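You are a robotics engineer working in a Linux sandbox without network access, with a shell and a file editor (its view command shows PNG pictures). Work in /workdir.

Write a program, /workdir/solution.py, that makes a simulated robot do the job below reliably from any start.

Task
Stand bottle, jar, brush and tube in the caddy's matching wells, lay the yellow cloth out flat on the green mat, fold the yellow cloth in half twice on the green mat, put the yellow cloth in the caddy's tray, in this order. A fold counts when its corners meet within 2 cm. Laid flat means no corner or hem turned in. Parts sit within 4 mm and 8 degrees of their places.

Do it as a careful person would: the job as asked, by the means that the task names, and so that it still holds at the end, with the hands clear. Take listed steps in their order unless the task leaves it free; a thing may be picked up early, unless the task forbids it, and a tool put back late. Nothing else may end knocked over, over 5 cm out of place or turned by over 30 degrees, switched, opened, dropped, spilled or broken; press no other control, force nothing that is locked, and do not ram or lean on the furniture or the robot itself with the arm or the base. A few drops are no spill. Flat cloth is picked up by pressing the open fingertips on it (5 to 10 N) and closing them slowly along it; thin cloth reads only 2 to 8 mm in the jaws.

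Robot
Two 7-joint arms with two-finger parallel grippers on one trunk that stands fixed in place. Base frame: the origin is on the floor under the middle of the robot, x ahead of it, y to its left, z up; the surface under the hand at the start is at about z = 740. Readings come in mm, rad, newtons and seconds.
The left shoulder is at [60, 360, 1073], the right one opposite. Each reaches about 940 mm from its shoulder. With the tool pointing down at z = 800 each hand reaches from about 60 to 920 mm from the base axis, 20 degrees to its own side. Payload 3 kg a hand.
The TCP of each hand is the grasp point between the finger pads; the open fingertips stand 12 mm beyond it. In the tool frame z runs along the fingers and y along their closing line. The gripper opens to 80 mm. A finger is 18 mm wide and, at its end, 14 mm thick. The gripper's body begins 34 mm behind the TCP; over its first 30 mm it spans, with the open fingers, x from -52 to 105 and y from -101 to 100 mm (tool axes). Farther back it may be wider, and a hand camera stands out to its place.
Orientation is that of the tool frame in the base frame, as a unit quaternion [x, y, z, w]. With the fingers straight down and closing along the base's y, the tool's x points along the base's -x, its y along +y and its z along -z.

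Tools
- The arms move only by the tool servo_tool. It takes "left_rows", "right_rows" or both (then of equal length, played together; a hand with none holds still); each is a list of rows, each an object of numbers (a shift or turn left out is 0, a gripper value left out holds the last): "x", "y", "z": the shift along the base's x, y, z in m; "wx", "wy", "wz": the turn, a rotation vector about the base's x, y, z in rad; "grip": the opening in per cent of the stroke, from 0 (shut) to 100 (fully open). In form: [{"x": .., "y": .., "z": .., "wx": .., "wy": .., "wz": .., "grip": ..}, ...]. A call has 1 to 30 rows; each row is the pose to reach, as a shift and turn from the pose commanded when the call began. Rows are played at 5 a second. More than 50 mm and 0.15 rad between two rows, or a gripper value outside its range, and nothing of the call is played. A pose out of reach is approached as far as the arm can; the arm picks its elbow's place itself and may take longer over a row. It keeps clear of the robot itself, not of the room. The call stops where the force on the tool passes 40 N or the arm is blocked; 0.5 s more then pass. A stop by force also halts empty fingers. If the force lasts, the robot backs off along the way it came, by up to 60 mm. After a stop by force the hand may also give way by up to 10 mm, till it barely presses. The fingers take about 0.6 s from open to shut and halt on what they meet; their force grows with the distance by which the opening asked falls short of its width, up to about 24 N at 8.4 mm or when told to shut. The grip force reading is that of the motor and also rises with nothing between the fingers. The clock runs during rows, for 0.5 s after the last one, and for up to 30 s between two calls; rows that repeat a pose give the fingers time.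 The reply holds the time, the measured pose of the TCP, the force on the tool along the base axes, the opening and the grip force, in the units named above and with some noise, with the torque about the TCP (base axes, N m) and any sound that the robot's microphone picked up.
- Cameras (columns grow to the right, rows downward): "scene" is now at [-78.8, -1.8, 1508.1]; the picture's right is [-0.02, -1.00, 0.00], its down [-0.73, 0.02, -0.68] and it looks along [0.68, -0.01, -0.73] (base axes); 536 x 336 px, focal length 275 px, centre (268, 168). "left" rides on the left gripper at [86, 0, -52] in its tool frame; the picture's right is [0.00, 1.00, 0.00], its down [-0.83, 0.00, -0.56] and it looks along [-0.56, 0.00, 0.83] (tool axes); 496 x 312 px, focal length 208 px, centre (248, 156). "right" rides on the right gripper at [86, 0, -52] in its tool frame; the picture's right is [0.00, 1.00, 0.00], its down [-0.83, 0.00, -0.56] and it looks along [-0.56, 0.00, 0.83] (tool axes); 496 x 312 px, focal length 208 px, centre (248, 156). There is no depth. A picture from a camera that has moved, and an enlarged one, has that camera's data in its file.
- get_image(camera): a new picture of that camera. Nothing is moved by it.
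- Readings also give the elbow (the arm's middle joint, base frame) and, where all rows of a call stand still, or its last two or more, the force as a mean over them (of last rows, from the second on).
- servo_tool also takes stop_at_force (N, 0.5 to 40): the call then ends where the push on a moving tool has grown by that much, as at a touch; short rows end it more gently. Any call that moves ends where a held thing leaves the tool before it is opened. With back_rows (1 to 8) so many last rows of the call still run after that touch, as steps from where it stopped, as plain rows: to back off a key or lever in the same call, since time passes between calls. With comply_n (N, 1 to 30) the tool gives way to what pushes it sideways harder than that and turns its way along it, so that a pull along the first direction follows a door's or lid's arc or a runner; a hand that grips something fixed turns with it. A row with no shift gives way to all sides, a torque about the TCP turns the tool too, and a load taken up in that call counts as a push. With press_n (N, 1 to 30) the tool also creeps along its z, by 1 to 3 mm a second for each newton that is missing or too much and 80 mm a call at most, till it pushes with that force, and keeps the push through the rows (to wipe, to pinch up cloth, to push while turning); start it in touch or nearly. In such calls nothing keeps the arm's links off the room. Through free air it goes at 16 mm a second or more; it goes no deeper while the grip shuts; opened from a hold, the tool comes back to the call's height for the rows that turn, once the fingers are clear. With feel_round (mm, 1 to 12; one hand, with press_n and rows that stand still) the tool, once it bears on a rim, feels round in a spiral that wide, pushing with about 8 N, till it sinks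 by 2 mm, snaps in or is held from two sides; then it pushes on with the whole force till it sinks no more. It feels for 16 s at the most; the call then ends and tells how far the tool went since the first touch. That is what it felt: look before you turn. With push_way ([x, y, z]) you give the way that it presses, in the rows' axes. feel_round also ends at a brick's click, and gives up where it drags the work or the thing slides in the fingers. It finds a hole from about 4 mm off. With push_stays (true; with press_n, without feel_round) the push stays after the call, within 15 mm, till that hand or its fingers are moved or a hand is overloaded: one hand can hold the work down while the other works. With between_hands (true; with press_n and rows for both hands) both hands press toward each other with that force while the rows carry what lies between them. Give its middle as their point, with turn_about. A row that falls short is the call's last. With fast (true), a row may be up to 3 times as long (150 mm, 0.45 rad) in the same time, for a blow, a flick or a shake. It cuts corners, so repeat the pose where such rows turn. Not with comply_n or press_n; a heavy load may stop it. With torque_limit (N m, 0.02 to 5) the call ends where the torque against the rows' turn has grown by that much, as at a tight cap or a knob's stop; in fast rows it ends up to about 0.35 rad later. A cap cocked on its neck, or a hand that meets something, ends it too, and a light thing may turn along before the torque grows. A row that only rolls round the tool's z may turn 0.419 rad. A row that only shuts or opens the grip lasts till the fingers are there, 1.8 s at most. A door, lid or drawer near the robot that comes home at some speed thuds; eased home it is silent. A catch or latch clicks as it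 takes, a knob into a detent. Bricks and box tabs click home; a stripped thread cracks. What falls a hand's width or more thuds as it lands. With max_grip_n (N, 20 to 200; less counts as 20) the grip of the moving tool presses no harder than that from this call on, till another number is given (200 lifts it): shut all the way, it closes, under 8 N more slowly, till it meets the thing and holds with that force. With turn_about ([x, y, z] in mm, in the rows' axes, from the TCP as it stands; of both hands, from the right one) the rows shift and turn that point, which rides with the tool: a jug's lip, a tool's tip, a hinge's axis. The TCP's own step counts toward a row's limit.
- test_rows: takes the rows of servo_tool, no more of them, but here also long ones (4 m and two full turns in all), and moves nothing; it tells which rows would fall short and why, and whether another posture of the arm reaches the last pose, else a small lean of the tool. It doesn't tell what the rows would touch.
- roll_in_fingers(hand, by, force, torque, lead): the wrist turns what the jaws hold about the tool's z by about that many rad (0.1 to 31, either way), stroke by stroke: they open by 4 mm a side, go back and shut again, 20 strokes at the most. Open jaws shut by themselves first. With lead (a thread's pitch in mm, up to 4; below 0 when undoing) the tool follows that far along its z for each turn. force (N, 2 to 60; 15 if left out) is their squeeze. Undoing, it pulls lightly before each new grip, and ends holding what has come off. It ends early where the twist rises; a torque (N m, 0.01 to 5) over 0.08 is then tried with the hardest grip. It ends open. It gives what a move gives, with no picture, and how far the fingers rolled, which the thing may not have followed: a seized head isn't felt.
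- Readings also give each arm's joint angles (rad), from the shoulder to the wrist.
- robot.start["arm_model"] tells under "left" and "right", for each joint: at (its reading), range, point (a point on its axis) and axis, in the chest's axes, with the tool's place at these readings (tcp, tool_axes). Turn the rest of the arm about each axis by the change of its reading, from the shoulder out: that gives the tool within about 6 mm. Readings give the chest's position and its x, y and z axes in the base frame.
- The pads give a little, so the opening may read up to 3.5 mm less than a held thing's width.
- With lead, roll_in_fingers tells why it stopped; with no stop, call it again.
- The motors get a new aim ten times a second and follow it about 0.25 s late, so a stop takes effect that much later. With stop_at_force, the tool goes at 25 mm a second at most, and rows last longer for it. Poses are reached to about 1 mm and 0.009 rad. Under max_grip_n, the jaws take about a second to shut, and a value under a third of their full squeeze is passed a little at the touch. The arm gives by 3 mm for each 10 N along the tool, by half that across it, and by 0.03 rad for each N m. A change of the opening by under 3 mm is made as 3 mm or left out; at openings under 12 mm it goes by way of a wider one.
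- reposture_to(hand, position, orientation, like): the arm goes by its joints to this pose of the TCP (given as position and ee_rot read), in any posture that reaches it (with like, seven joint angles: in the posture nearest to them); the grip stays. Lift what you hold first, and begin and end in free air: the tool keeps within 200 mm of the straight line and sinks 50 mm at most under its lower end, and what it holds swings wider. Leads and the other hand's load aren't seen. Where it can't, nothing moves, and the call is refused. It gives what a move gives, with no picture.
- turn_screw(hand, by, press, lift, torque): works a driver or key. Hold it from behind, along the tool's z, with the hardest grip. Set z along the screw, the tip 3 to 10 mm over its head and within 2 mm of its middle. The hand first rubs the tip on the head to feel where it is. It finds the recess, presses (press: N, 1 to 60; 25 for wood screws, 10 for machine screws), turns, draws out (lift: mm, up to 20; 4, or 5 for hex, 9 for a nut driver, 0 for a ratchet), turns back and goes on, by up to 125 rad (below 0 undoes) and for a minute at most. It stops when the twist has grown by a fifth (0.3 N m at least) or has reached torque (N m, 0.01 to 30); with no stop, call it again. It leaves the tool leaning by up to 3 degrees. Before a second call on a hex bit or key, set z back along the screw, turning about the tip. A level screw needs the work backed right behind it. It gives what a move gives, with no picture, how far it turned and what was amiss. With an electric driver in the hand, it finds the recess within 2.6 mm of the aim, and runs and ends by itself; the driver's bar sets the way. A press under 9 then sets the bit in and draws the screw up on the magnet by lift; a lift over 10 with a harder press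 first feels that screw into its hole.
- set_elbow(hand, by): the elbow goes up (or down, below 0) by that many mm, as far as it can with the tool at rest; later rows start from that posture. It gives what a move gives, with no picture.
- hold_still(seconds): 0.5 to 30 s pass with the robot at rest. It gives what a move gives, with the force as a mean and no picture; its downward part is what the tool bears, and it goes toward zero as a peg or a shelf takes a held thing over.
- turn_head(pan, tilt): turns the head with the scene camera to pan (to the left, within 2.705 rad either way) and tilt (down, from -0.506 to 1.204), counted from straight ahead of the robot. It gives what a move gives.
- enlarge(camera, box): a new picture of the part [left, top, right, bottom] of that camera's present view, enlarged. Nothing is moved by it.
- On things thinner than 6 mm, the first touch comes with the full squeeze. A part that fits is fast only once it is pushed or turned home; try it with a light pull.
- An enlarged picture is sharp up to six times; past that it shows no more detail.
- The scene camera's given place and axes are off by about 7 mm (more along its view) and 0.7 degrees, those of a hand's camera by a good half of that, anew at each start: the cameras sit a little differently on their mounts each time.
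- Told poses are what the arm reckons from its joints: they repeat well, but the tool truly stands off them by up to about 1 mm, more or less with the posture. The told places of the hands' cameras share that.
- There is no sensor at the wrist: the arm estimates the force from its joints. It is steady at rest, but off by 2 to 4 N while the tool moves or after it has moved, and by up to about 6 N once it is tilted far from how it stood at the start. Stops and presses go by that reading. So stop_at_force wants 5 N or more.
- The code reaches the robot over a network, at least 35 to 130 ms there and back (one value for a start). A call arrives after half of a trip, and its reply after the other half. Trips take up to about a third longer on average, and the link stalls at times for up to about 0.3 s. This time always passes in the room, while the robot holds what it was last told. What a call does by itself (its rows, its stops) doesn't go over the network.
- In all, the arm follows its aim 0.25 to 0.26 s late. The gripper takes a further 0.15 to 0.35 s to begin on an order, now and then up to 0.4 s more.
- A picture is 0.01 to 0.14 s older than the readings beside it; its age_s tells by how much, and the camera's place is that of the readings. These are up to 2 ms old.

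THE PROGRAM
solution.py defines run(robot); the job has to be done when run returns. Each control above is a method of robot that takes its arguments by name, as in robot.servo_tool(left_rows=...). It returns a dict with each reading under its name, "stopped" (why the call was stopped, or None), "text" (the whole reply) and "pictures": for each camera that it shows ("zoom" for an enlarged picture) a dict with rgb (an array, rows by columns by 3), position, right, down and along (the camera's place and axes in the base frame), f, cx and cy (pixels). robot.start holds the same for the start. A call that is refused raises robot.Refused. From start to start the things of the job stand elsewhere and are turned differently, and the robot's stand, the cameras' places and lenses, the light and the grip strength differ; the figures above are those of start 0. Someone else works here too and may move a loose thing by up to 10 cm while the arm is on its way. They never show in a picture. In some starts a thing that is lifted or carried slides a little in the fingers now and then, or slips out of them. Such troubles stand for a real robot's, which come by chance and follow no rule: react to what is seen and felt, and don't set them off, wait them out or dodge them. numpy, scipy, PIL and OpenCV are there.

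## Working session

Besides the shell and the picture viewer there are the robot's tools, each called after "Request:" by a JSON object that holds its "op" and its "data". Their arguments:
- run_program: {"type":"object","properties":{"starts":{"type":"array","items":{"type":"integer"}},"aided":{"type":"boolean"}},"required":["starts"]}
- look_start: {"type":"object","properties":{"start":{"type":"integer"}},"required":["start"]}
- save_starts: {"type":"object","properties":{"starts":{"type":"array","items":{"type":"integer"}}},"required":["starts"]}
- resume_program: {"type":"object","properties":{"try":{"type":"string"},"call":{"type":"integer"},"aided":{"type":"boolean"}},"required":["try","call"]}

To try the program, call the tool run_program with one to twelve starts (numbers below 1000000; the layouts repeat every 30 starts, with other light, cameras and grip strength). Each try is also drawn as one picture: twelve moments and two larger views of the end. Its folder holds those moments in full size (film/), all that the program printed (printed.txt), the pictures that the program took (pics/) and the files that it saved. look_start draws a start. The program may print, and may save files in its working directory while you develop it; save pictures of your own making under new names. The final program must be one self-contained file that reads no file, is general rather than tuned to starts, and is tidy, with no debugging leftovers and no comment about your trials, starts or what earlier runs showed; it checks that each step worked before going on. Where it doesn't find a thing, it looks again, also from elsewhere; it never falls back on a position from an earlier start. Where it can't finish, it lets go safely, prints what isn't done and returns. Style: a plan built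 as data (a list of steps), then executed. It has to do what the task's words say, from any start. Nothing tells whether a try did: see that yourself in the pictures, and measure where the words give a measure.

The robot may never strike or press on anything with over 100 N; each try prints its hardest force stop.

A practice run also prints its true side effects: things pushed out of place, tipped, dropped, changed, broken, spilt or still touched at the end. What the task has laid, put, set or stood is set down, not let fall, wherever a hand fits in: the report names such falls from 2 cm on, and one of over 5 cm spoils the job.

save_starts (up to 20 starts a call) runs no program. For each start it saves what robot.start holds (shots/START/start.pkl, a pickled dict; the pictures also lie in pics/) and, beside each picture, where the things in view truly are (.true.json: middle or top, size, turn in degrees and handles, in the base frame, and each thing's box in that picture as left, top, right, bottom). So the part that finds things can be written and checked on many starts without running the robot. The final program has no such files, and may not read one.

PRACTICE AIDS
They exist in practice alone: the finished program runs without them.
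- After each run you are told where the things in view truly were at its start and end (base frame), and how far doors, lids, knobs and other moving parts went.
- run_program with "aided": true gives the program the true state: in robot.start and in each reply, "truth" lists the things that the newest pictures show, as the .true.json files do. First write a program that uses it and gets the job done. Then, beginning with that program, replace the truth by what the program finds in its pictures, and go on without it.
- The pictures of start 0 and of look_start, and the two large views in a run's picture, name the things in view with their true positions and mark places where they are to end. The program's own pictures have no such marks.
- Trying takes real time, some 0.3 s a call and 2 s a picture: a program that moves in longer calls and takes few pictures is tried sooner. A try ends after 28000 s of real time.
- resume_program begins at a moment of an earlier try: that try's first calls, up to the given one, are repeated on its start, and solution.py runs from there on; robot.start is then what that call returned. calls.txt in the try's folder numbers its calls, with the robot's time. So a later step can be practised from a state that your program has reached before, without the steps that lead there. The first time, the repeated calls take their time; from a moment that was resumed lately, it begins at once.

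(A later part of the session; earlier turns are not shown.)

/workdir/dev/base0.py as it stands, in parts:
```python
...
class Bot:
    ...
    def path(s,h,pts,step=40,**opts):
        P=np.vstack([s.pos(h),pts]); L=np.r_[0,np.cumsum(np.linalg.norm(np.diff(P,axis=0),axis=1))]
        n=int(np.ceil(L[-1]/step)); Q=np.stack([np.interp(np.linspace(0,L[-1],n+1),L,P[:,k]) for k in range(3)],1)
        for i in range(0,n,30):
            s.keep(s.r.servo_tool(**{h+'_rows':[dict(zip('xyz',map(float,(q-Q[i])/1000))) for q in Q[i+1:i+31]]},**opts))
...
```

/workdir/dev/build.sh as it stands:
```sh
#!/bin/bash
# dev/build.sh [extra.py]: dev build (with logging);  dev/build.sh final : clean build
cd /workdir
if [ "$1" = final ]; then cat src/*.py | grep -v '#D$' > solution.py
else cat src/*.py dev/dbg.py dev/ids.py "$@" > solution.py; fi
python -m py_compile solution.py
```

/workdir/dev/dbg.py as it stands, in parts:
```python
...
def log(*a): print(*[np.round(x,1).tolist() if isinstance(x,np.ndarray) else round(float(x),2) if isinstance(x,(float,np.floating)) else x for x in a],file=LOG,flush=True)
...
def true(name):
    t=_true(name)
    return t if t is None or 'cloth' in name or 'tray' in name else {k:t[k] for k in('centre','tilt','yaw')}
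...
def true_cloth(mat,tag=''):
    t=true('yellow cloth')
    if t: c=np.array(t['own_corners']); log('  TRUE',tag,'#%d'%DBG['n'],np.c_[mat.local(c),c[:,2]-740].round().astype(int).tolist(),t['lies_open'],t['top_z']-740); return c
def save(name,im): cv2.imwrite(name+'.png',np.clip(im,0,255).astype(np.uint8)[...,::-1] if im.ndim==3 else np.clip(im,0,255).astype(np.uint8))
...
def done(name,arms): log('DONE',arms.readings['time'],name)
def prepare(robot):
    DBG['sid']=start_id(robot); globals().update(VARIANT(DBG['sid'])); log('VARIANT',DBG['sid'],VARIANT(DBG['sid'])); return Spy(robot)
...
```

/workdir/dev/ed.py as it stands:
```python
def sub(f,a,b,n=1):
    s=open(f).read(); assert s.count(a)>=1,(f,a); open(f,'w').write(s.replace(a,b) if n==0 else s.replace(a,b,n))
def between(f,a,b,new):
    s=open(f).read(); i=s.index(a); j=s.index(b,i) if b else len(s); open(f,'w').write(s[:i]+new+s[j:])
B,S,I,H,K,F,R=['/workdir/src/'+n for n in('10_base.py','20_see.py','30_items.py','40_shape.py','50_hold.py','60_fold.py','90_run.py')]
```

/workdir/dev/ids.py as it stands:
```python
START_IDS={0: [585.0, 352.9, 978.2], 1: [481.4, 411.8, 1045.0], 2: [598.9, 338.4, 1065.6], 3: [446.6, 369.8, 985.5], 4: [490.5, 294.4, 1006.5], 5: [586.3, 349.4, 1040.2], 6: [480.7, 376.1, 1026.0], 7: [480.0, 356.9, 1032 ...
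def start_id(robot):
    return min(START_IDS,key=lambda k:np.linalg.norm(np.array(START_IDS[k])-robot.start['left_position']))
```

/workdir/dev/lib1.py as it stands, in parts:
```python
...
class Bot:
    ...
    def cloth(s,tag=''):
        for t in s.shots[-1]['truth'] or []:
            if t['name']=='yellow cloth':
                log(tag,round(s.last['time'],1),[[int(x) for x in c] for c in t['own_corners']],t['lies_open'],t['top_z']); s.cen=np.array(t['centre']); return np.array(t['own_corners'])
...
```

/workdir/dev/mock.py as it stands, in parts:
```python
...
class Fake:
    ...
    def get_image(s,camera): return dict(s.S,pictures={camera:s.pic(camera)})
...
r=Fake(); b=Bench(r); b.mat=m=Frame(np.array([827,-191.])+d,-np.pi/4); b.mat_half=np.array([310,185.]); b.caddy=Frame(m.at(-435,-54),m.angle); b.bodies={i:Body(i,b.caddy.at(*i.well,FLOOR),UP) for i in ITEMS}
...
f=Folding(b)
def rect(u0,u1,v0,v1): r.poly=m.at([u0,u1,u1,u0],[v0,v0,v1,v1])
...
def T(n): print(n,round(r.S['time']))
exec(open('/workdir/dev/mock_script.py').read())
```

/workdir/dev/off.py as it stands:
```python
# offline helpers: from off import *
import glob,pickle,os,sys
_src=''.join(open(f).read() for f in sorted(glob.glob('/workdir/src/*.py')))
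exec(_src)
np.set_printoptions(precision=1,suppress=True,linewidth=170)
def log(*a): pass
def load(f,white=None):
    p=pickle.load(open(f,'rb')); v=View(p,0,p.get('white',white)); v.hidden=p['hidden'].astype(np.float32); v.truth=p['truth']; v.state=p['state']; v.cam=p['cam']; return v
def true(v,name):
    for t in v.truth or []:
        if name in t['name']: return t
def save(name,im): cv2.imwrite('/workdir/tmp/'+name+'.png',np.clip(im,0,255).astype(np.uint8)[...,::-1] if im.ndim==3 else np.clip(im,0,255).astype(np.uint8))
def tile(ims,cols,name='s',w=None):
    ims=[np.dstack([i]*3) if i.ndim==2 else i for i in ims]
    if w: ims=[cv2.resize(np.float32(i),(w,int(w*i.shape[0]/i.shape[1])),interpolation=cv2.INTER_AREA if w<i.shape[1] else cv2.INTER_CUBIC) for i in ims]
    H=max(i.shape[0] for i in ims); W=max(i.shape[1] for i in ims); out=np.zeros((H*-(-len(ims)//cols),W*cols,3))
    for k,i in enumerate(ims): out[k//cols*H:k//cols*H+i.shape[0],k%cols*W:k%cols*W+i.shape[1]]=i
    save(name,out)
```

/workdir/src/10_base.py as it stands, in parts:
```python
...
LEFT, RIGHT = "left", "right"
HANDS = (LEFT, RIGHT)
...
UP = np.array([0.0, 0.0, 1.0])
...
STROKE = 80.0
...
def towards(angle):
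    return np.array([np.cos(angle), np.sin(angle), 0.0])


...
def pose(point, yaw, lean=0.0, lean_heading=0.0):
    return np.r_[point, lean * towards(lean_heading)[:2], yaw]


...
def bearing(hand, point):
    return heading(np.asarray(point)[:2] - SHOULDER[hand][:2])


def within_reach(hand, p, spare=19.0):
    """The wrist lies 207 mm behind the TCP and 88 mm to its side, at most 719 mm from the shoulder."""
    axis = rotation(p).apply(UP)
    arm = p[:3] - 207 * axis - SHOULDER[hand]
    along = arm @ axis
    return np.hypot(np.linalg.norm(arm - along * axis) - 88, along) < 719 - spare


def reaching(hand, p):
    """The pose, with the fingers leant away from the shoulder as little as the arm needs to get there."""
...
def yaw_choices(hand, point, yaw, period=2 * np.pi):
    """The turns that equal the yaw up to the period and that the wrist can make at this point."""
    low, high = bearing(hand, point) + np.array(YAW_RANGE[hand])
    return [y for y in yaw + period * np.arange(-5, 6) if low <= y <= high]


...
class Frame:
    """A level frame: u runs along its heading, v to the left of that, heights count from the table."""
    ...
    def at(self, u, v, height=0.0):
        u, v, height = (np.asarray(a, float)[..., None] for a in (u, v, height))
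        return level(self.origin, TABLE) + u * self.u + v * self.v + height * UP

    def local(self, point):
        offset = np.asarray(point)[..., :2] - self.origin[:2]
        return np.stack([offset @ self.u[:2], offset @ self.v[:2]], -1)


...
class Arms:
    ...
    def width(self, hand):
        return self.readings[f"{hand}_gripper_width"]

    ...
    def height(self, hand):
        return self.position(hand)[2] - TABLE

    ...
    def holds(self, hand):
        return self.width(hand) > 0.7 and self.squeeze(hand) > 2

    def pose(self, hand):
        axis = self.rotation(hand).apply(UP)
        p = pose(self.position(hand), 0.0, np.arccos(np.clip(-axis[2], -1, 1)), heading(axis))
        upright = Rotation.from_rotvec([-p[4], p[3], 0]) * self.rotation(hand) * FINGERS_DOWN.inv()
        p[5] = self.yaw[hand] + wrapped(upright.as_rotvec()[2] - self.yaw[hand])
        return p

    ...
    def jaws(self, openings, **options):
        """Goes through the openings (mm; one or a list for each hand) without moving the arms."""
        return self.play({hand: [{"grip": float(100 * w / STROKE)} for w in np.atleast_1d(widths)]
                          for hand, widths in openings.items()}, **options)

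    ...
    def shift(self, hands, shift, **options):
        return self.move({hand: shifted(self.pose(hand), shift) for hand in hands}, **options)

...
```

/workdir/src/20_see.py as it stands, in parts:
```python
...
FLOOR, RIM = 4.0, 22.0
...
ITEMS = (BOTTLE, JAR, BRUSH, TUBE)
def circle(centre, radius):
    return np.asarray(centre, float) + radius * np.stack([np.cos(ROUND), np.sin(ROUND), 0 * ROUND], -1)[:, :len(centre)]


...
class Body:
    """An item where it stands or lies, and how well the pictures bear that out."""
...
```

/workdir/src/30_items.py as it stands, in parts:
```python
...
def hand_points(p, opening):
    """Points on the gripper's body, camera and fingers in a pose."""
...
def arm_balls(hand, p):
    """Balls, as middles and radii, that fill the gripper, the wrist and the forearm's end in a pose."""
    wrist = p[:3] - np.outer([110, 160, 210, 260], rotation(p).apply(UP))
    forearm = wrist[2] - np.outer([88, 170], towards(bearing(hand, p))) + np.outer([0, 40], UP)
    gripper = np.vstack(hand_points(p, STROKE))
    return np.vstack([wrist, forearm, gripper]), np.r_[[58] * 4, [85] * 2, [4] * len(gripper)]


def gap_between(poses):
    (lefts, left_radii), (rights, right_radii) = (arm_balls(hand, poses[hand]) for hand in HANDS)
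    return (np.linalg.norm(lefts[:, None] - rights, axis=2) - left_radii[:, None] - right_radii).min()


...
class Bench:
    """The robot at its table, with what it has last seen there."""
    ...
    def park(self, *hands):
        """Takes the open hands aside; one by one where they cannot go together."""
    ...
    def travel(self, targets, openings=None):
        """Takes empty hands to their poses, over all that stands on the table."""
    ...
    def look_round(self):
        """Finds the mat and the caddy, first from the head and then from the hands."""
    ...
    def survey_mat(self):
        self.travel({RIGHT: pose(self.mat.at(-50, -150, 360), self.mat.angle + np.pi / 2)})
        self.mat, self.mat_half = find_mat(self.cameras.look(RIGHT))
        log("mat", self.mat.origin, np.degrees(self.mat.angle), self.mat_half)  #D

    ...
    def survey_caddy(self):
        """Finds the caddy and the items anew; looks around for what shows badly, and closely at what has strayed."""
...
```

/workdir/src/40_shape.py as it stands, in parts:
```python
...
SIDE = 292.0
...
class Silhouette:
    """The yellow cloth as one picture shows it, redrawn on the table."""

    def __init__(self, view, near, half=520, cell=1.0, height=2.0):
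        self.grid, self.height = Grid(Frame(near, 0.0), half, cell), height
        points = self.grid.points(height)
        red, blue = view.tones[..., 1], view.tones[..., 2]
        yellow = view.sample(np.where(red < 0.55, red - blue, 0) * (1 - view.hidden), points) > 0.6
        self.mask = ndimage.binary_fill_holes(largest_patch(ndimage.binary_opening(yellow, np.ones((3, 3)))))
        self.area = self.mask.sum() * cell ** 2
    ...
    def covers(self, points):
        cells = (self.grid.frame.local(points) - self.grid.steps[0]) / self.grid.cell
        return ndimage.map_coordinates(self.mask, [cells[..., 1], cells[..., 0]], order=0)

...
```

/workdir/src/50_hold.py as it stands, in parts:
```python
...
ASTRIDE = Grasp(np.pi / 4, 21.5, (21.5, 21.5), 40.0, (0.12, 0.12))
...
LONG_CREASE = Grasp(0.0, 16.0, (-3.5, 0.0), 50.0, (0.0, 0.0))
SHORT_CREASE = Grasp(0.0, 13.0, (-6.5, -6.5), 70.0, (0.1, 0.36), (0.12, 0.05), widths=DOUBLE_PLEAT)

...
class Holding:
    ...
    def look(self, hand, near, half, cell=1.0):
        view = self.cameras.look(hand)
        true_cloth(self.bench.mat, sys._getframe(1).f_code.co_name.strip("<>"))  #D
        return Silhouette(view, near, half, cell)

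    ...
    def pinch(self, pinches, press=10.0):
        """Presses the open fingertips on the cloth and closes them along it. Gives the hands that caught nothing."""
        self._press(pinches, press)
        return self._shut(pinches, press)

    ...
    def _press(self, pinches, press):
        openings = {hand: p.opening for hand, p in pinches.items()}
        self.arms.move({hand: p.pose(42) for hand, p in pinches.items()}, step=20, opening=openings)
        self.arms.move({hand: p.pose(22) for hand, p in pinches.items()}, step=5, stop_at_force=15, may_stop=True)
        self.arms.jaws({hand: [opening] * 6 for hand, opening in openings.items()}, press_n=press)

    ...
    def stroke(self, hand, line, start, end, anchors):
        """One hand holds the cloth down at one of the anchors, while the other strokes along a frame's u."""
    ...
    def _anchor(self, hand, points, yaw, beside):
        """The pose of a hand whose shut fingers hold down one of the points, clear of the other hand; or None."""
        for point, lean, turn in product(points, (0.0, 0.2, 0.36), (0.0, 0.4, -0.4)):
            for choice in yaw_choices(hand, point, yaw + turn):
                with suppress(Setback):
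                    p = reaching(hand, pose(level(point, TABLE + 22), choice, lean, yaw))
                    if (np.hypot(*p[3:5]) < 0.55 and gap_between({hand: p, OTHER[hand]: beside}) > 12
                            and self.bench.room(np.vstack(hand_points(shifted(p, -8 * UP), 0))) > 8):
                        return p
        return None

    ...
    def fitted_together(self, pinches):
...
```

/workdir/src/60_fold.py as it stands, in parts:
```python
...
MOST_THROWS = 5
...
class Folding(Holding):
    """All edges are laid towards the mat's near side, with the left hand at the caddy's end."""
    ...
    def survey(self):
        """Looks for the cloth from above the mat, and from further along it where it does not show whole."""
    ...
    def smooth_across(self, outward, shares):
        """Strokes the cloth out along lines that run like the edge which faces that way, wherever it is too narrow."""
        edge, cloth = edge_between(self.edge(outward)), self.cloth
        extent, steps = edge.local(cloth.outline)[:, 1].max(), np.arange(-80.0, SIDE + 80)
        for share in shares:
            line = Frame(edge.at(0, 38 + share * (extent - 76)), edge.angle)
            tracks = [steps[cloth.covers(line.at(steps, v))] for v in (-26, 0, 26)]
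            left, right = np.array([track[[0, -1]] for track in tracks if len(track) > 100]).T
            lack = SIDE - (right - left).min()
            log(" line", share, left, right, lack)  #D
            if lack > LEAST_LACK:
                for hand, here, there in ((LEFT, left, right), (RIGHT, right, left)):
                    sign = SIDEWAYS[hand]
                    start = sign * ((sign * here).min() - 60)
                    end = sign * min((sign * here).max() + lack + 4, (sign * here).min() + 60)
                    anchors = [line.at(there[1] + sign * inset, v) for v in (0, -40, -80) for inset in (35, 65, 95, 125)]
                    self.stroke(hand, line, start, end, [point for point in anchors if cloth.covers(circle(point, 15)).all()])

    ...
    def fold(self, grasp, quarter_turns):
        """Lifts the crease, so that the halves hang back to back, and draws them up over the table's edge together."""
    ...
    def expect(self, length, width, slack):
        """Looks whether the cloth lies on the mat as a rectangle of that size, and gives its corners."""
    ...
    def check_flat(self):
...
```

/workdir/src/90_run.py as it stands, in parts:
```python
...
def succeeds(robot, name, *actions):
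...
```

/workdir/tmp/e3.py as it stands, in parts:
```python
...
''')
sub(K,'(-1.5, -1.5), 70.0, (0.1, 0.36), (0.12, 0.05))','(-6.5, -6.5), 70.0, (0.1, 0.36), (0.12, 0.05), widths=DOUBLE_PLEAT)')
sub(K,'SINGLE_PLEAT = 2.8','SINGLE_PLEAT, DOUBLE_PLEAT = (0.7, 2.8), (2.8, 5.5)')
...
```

```bash
cd /workdir
python - <<'E'
import sys; sys.path.insert(0,'/workdir/dev')
from ed import *
sub(I,'''    forearm = wrist[2] - np.outer([88, 170], towards(bearing(hand, p))) + np.outer([0, 40], UP)
    gripper = np.vstack(hand_points(p, STROKE))
    return np.vstack([wrist, forearm, gripper]), np.r_[[58] * 4, [85] * 2, [4] * len(gripper)]''','''    forearm = wrist[2] - np.outer([-35, 88, 170], towards(bearing(hand, p))) + np.outer([0, 0, 40], UP)
    gripper = np.vstack(hand_points(p, STROKE))
    return np.vstack([wrist, forearm, gripper]), np.r_[[58] * 5, [85] * 2, [4] * len(gripper)]''')
sub(F,'''                    self.stroke(hand, line, start, end, [point for point in anchors if cloth.covers(circle(point, 15)).all()])''','''                    with suppress(Setback):
                        self.stroke(hand, line, start, end, [p for p in anchors if cloth.covers(circle(p, 15)).all()])''')
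sub(K,'product(points, (0.0, 0.2, 0.36), (0.0, 0.4, -0.4))','product(points, (0.2, 0.36), (0.0, 0.4, -0.4))')
sub(F,'(-6.5, -6.5), 70.0','(-1.5, -1.5), 70.0')
E
cat > tmp/w2.py <<'E'
import sys; sys.path.insert(0,'/workdir/dev')
from off import *
mat=Frame(np.array([827.,-191,740]),-np.pi/4)
edge=Frame(mat.at(-159,-25),mat.angle-np.pi/2)
for ll,lr in ((.1,.36),(.22,.41),(0,.36),(.12,.24)):
    g=replace(SHORT_CREASE,leans=(ll,lr))
    print(ll,lr,gap_between({LEFT:g.pinch(LEFT,edge,edge.at(0,0)).pose(14),RIGHT:g.pinch(RIGHT,edge,edge.at(146,0)).pose(14)}),gap_between({LEFT:g.pinch(LEFT,edge,edge.at(0,0)).pose(62),RIGHT:g.pinch(RIGHT,edge,edge.at(146,0)).pose(14)}))
edge=Frame(mat.at(-270,-160),mat.angle)
print(gap_between({LEFT:ASTRIDE.pinch(LEFT,edge,edge.at(0,0)).pose(14),RIGHT:ASTRIDE.pinch(RIGHT,edge,edge.at(250,0)).pose(14)}))
edge=Frame(mat.at(-270,130),mat.angle-np.pi/2)
print(gap_between({LEFT:ASTRIDE.pinch(LEFT,edge,edge.at(0,0)).pose(14),RIGHT:ASTRIDE.pinch(RIGHT,edge,edge.at(250,0)).pose(14)}))
E
python tmp/w2.py; cat dev/x_flat.py; sed -n 1,30p dev/mock.py
```

```text
0.1 0.36 28.660596103414278 38.27998084266673
0.22 0.41 35.171277973466225 47.45481384825962
0 0.36 23.33139014389445 32.70419655329157
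0.12 0.24 22.499320154699667 31.50899909705577
16.9911935174228
16.99119351742273
# lay-out only: after a flat result, lay out again from a new spread
def VARIANT(s): return {'STROKE_PRESS':[5.,10.][[0,1,2,3,4,5,7,8,9,13,17,24].index(s)%2]}
TIME_LIMIT=750
def run(robot):
    robot=prepare(robot); bench=Bench(robot); DBG['bench']=bench; f=Folding(bench); A=bench.arms
    bench.look_round(); bench.survey_caddy(); bench.survey_mat(); bench.bodies={i:Body(i,bench.caddy.at(*i.well,FLOOR),UP) for i in ITEMS}; f.survey()
    while A.readings['time']<TIME_LIMIT:
        if not succeeds(robot,'lay',f.lay_out): succeeds(robot,'let go',f.let_go)
        if succeeds(robot,'lay',f.check_flat): done('lay the cloth out flat',A); f.throws=MOST_THROWS
# smoke test of the motion code with a kinematic stand-in: python dev/mock.py [dx dy]
import sys,os,pickle; os.makedirs('/workdir/tmp/mock',exist_ok=True); os.chdir('/workdir/tmp/mock')
exec(open('/workdir/solution.py').read())
def keep(*a): pass
DBG['sid']=0
class Fake:
    class Refused(Exception): pass
    def __init__(s):
        s.start=pickle.load(open('/workdir/shots/0/start.pkl','rb')); s.S={k:v for k,v in s.start.items() if k not in('pictures','arm_model')}; s.S.update(stopped=None,text=''); s.poly=None; s.least=1e9; s.taut=240
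    def servo_tool(s,left_rows=None,right_rows=None,**o):
        n=0; P={}
        for h,rows in ((LEFT,left_rows),(RIGHT,right_rows)):
            if not rows: continue
            assert 1<=len(rows)<=30 and n in(0,len(rows)); n=len(rows); k=3 if o.get('fast') else 1
            A=np.array([[0]*6]+[[r.get(c,0) for c in('x','y','z','wx','wy','wz')] for r in rows],float)
            assert np.linalg.norm(np.diff(A[:,:3],axis=0),axis=1).max()<=.05*k,'row too long'
            R=Rotation.from_rotvec(A[:,3:]); assert (R[1:]*R[:-1].inv()).magnitude().max()<=.15*k,'row turns too far'
            s.S[h+'_position']=list(np.array(s.S[h+'_position'])+1000*A[-1,:3]); s.S[h+'_ee_rot']=list((R[-1]*Rotation.from_quat(s.S[h+'_ee_rot'])).as_quat())
            if o.get('press_n'): s.S[h+'_position'][2]=754
            g=[r['grip'] for r in rows if 'grip' in r]
            if g: assert 0<=min(g) and max(g)<=100; s.S[h+'_gripper_width']=max(g[-1]*.8,2.2); s.S[h+'_grip_force']=24*(g[-1]==0)
        if o.get('stop_at_force')==6 and right_rows and abs(right_rows[-1].get('z',0))<1e-6:
            d=np.subtract(s.S['right_position'],s.S['left_position']); s.S['right_position']=list(s.S['left_position']+unit(d)*s.taut); return dict(s.S,stopped='force')
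        s.S['time']+=n*.2+.5; return dict(s.S)
    def hold_still(s,seconds): s.S['time']+=seconds; return dict(s.S)
    def pic(s,camera):
        if camera=='scene': p=dict(s.start['pictures']['scene'])
        else:
            R=Rotation.from_quat(s.S[camera+'_ee_rot']); p=dict(position=s.S[camera+'_position']+R.apply([86,0,-52]),right=R.apply([0,1,0]),down=R.apply([-.829,0,-.559]),along=R.apply([-.559,0,.829]),f=208,cx=248,cy=156,rgb=np.zeros((312,496,3)))
        v=View(p,0,np.ones(3)); px=np.stack(np.meshgrid(np.arange(v.rgb.shape[1]),np.arange(v.rgb.shape[0])),-1)+.5; X=v.on_level(px,742)[...,:2]Traceback (most recent call last):
  File "<stdin>", line 11, in <module>
  File "/workdir/dev/ed.py", line 2, in sub
    s=open(f).read(); assert s.count(a)>=1,(f,a); open(f,'w').write(s.replace(a,b) if n==0 else s.replace(a,b,n))
                             ^^^^^^^^^^^^^
AssertionError: ('/workdir/src/60_fold.py', '(-6.5, -6.5), 70.0')
```

```bash
cd /workdir; python - <<'E'
import sys; sys.path.insert(0,'/workdir/dev')
from ed import *
sub(K,'(-6.5, -6.5), 70.0','(-1.5, -1.5), 70.0')
E
cat > dev/x_pinch.py <<'E'
# pinch study on one and two layers
import json,random
TIME_LIMIT=560
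def snap(f):
    f.arms.robot.get_image(camera='scene'); t=true('yellow cloth')
    if not t: return None
    c=np.array(t['own_corners']); return np.c_[f.bench.mat.local(c),c[:,2]-740].round(1).tolist()
def sample(f,pinches,layers,mode,press):
    A=f.arms; op=pinches[LEFT].opening; pinches=f.fitted_together(pinches)
    f.bench.travel({h:reaching(h,p.pose(60)) for h,p in pinches.items()},dict.fromkeys(pinches,op))
    S=[snap(f)]; f._press(pinches,press); z=[A.height(h) for h in HANDS]
    if mode!='once':
        for a,b in ((op,op-18),(op-18,12)):
            A.jaws({h:np.linspace(a,b,int((a-b)/4)+1)[1:] for h in pinches},press_n=press); S.append(snap(f))
    if mode=='rise':
        A.shift(pinches,6*UP,step=5,may_stop=True); A.jaws({h:[0,0] for h in pinches},max_grip_n=20)
    else: A.jaws({h:[0,0] for h in pinches},press_n=press,max_grip_n=20); A.shift(pinches,6*UP,step=5,may_stop=True)
    A.jaws({h:[0,0] for h in pinches},max_grip_n=200); S.append(snap(f)); f.cameras.look(LEFT); f.cameras.look(RIGHT)
    f.held=dict(pinches)
    log('EXP',json.dumps(dict(n=DBG['n'],layers=layers,mode=mode,press=press,op=op,z=z,w=[A.width(h) for h in HANDS],lean=[p.lean for p in pinches.values()],P=[f.bench.mat.local(p.point).tolist() for p in pinches.values()],S=S)))
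def spread_again(f):
    f.pinch({h:replace(p,opening=0.) for h,p in {}.items()}) if 0 else None
def flatten(f):
    hands=list(f.held); A=f.arms; P=f.held; f.held={}
    A.jaws({h:[0]*6 for h in hands},press_n=6.)
    A.jaws({h:np.linspace(13,min(P[h].opening+4,80),10) for h in hands},press_n=6.); A.shift(hands,45*UP,step=15)
def study(f,rng):
    crease,P=f.crease(LONG_CREASE,0); mode=rng.choice(['once','grad','rise']); op=rng.choice([38.,50.,62.]); press=rng.choice([5.,10.,16.])
    sample(f,{h:replace(p,point=p.point-78*crease.v,opening=op) for h,p in P.items()},1,mode,press); flatten(f)
    f.survey()
    def pinch(pinches,press=None):
        op=rng.choice([38.,50.,62.])
        sample(f,{h:replace(p,opening=op) for h,p in pinches.items()},1,rng.choice(['once','grad','rise']),rng.choice([5.,10.,16.]))
        f.held={h:p for h,p in f.held.items() if f.arms.holds(h)}
    f.pinch=pinch
    try: f.fold(LONG_CREASE,0)
    finally: del f.pinch
    f.survey(); f.expect(SIDE,SIDE/2,35)
    for off in (0,-88,88):
        crease,P=f.crease(SHORT_CREASE,1); op=rng.choice([60.,70.,79.])
        sample(f,{h:replace(p,point=p.point+off*crease.v,opening=op) for h,p in P.items()},2,rng.choice(['once','grad','rise']),rng.choice([5.,10.,16.])); flatten(f)
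def run(robot):
    robot=prepare(robot); bench=Bench(robot); DBG['bench']=bench; f=Folding(bench); A=bench.arms; rng=random.Random(DBG['sid']+5)
    bench.look_round(); bench.survey_caddy(); bench.survey_mat(); bench.bodies={i:Body(i,bench.caddy.at(*i.well,FLOOR),UP) for i in ITEMS}; f.survey()
    while A.readings['time']<TIME_LIMIT:
        if not succeeds(robot,'lay',f.lay_out): succeeds(robot,'let go',f.let_go)
        if succeeds(robot,'lay',f.check_flat) or (f.cloth.area>.93*SIDE**2 and f.last==f.smooth):
            done('lay the cloth out flat',A)
            if not succeeds(robot,'study',partial(study,f,rng)): succeeds(robot,'let go',f.let_go)
            f.throws=MOST_THROWS; f.last=None; succeeds(robot,'s',f.survey)
E
dev/build.sh dev/x_pinch.py; cat dev/mock_script.py | head -30
```

```text
DBG['bench']=b
r.reposture_to=lambda **k: dict(r.S)
b.survey_caddy=lambda:None
b.park(*HANDS); rect(-271,0,-148,114); f.survey(); f.last=f.throw_side; f.throws=1; f.lay_out(); T('iron'); f.survey(); f.lay_out(); T('side')
f.survey(); f.throw_turned_over(); T('flip')
rect(-271,21,-148,144); f.check_flat(); f.fold(LONG_CREASE,0); T('fold1')
rect(-307,-15,-172,-26); f.check_half(); 
try: f.fold(SHORT_CREASE,1)
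except Setback as e: print(e)
f.fold(replace(SHORT_CREASE,widths=(0,9)),1); T('fold2')
print(''.join(l for l in open('log.txt') if ' stroke ' in l or 'ACT' in l))
```

```bash
cd /workdir; cp dev/mock_script.py dev/mock_script_iron.py; cat > dev/mock_script.py <<'E'
DBG['bench']=b
r.reposture_to=lambda **k: dict(r.S)
b.survey_caddy=lambda:None
b.park(*HANDS); rect(-271,21,-148,144); f.check_flat()
import random
_w=f.wipe_off
def w(*a): _w(*a); rect(-307,-15,-172,-26)
f.wipe_off=w
study(f,random.Random(1)); T('study')
print(''.join(l for l in open('log.txt') if 'EXP' in l))
E
python dev/mock.py 2>&1 | tail -12 | cut -c1-300
```

```text
Traceback (most recent call last):
  File "/workdir/dev/mock.py", line 51, in <module>
    exec(open('/workdir/dev/mock_script.py').read())
    ~~~~^^^^^^^^^^^^^^^^^^^^^^^^^^^^^^^^^^^^^^^^^^^^
  File "<string>", line 9, in <module>
  File "<string>", line 2053, in study
  File "<string>", line 2021, in sample
  File "<string>", line 1388, in fitted_together
Setback: the cloth lies out of reach
```

```bash
cd /workdir; sed -n 30,52p dev/mock.py | cut -c1-260; cat > tmp/w3.py <<'E'
import sys; sys.path.insert(0,'/workdir/dev')
from off import *
mat=Frame(np.array([827.,-191,740]),-np.pi/4)
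for off in (-88,0,88):
  edge=Frame(mat.at(-161+off,-25),mat.angle-np.pi/2)
  for op in (60,79):
    g=replace(SHORT_CREASE,opening=op); l,r=g.pinch(LEFT,edge,edge.at(0,0)),g.pinch(RIGHT,edge,edge.at(146,0))
    print(off,op,gap_between({LEFT:l.pose(14),RIGHT:r.pose(14)}),within_reach(LEFT,l.pose(14),4),within_reach(RIGHT,r.pose(14),4),yaw_choices(LEFT,l.point,l.yaw),yaw_choices(RIGHT,r.point,r.yaw))
E
python tmp/w3.py
```

```text
        v=View(p,0,np.ones(3)); px=np.stack(np.meshgrid(np.arange(v.rgb.shape[1]),np.arange(v.rgb.shape[0])),-1)+.5; X=v.on_level(px,742)[...,:2]
        im=np.full(v.rgb.shape,200,np.uint8); inside=v.rays(px)[...,2]<0
        for a,b in zip(s.poly,np.roll(s.poly,-1,0)): inside&=(b[0]-a[0])*(X[...,1]-a[1])-(b[1]-a[1])*(X[...,0]-a[0])>0
        im[inside]=(210,170,30); p['rgb']=im; return p
    def get_image(s,camera): return dict(s.S,pictures={camera:s.pic(camera)})
    def enlarge(s,camera,box): return dict(s.S,pictures={'zoom':s.pic(camera)})
d=np.array([*map(float,sys.argv[1:3])] or [0,0])
r=Fake(); b=Bench(r); b.mat=m=Frame(np.array([827,-191.])+d,-np.pi/4); b.mat_half=np.array([310,185.]); b.caddy=Frame(m.at(-435,-54),m.angle); b.bodies={i:Body(i,b.caddy.at(*i.well,FLOOR),UP) for i in ITEMS}
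b.cameras.white={c:np.full(3,200.) for c in('scene',LEFT,RIGHT)}
f=Folding(b)
def rect(u0,u1,v0,v1): r.poly=m.at([u0,u1,u1,u0],[v0,v0,v1,v1])
def tri(tip,d): r.poly=np.array([tip,tip-150*d+140*across(d),tip-150*d-140*across(d)])
_f=Arms.follow
def follow(s,samples,*a,**k):
    P={h:samples[h] if h in samples else [s.pose(h)]*len(next(iter(samples.values()))) for h in HANDS}
    g=min(gap_between({LEFT:l,RIGHT:q}) for l,q in zip(P[LEFT],P[RIGHT])); room=min(b.room(np.vstack(hand_points(p,s.width(h)))) for h in samples for p in samples[h])
    far=[h for h in samples for p in samples[h] if not within_reach(h,p,3) or p[5] not in yaw_choices(h,p,p[5])]
    if g<10 or room<6 or far: print('  !',[x.name for x in __import__('traceback').extract_stack()[1:-1]],'gap',round(g),'room',round(room),far[:1])
    return _f(s,samples,*a,**k)
Arms.follow=follow
def T(n): print(n,round(r.S['time']))
exec(open('/workdir/dev/mock_script.py').read())
-88 60 28.660596103414285 True True [np.float64(-2.356194490192345)] [np.float64(0.7853981633974484)]
-88 79 28.660596103414285 True True [np.float64(-2.356194490192345)] [np.float64(0.7853981633974484)]
0 60 28.660596103414278 True True [np.float64(-2.356194490192345)] [np.float64(0.7853981633974484)]
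0 79 28.660596103414278 True True [np.float64(-2.356194490192345)] [np.float64(0.7853981633974484)]
88 60 28.660596103414278 False True [np.float64(-2.356194490192345)] [np.float64(0.7853981633974484)]
88 79 28.660596103414278 False True [np.float64(-2.356194490192345)] [np.float64(0.7853981633974484)]
```

```bash
cd /workdir; sed -i 's/for off in (0,-88,88):/for off in (0,-88,-44):/; s/p.point+off\*crease.v/p.point+off*f.bench.mat.u/' dev/x_pinch.py; dev/build.sh dev/x_pinch.py; python dev/mock.py 2>&1 | tail -12 | cut -c1-200
```

```text
study 106
EXP {"n": 0, "layers": 1, "mode": "once", "press": 5.0, "op": 62.0, "z": [14.0, 14.0], "w": [2.2, 2.2], "lean": [0.0, 0.0], "P": [[-254.66632218540943, -84.31475346432056], [4.779584007331633, -80.817
EXP {"n": 0, "layers": 1, "mode": "once", "press": 10.0, "op": 50.0, "z": [14.0, 14.0], "w": [2.2, 2.2], "lean": [0.0, 0.0], "P": [[-254.22192961335875, -5.5720405513519315], [4.336792833831915, -2.11
EXP {"n": 0, "layers": 2, "mode": "grad", "press": 16.0, "op": 70.0, "z": [14.0, 14.0], "w": [2.2, 2.2], "lean": [0.1, 0.36], "P": [[-162.46393283819788, -38.464364165704424], [-162.45618610282324, -1
EXP {"n": 0, "layers": 2, "mode": "once", "press": 5.0, "op": 70.0, "z": [14.0, 14.0], "w": [2.2, 2.2], "lean": [0.1, 0.36], "P": [[-250.46393283819793, -38.46436416570447], [-250.45618610282327, -158
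EXP {"n": 0, "layers": 2, "mode": "once", "press": 10.0, "op": 70.0, "z": [14.0, 14.0], "w": [2.2, 2.2], "lean": [0.1, 0.36], "P": [[-206.4639328381979, -38.464364165704445], [-206.45618610282327, -15
```

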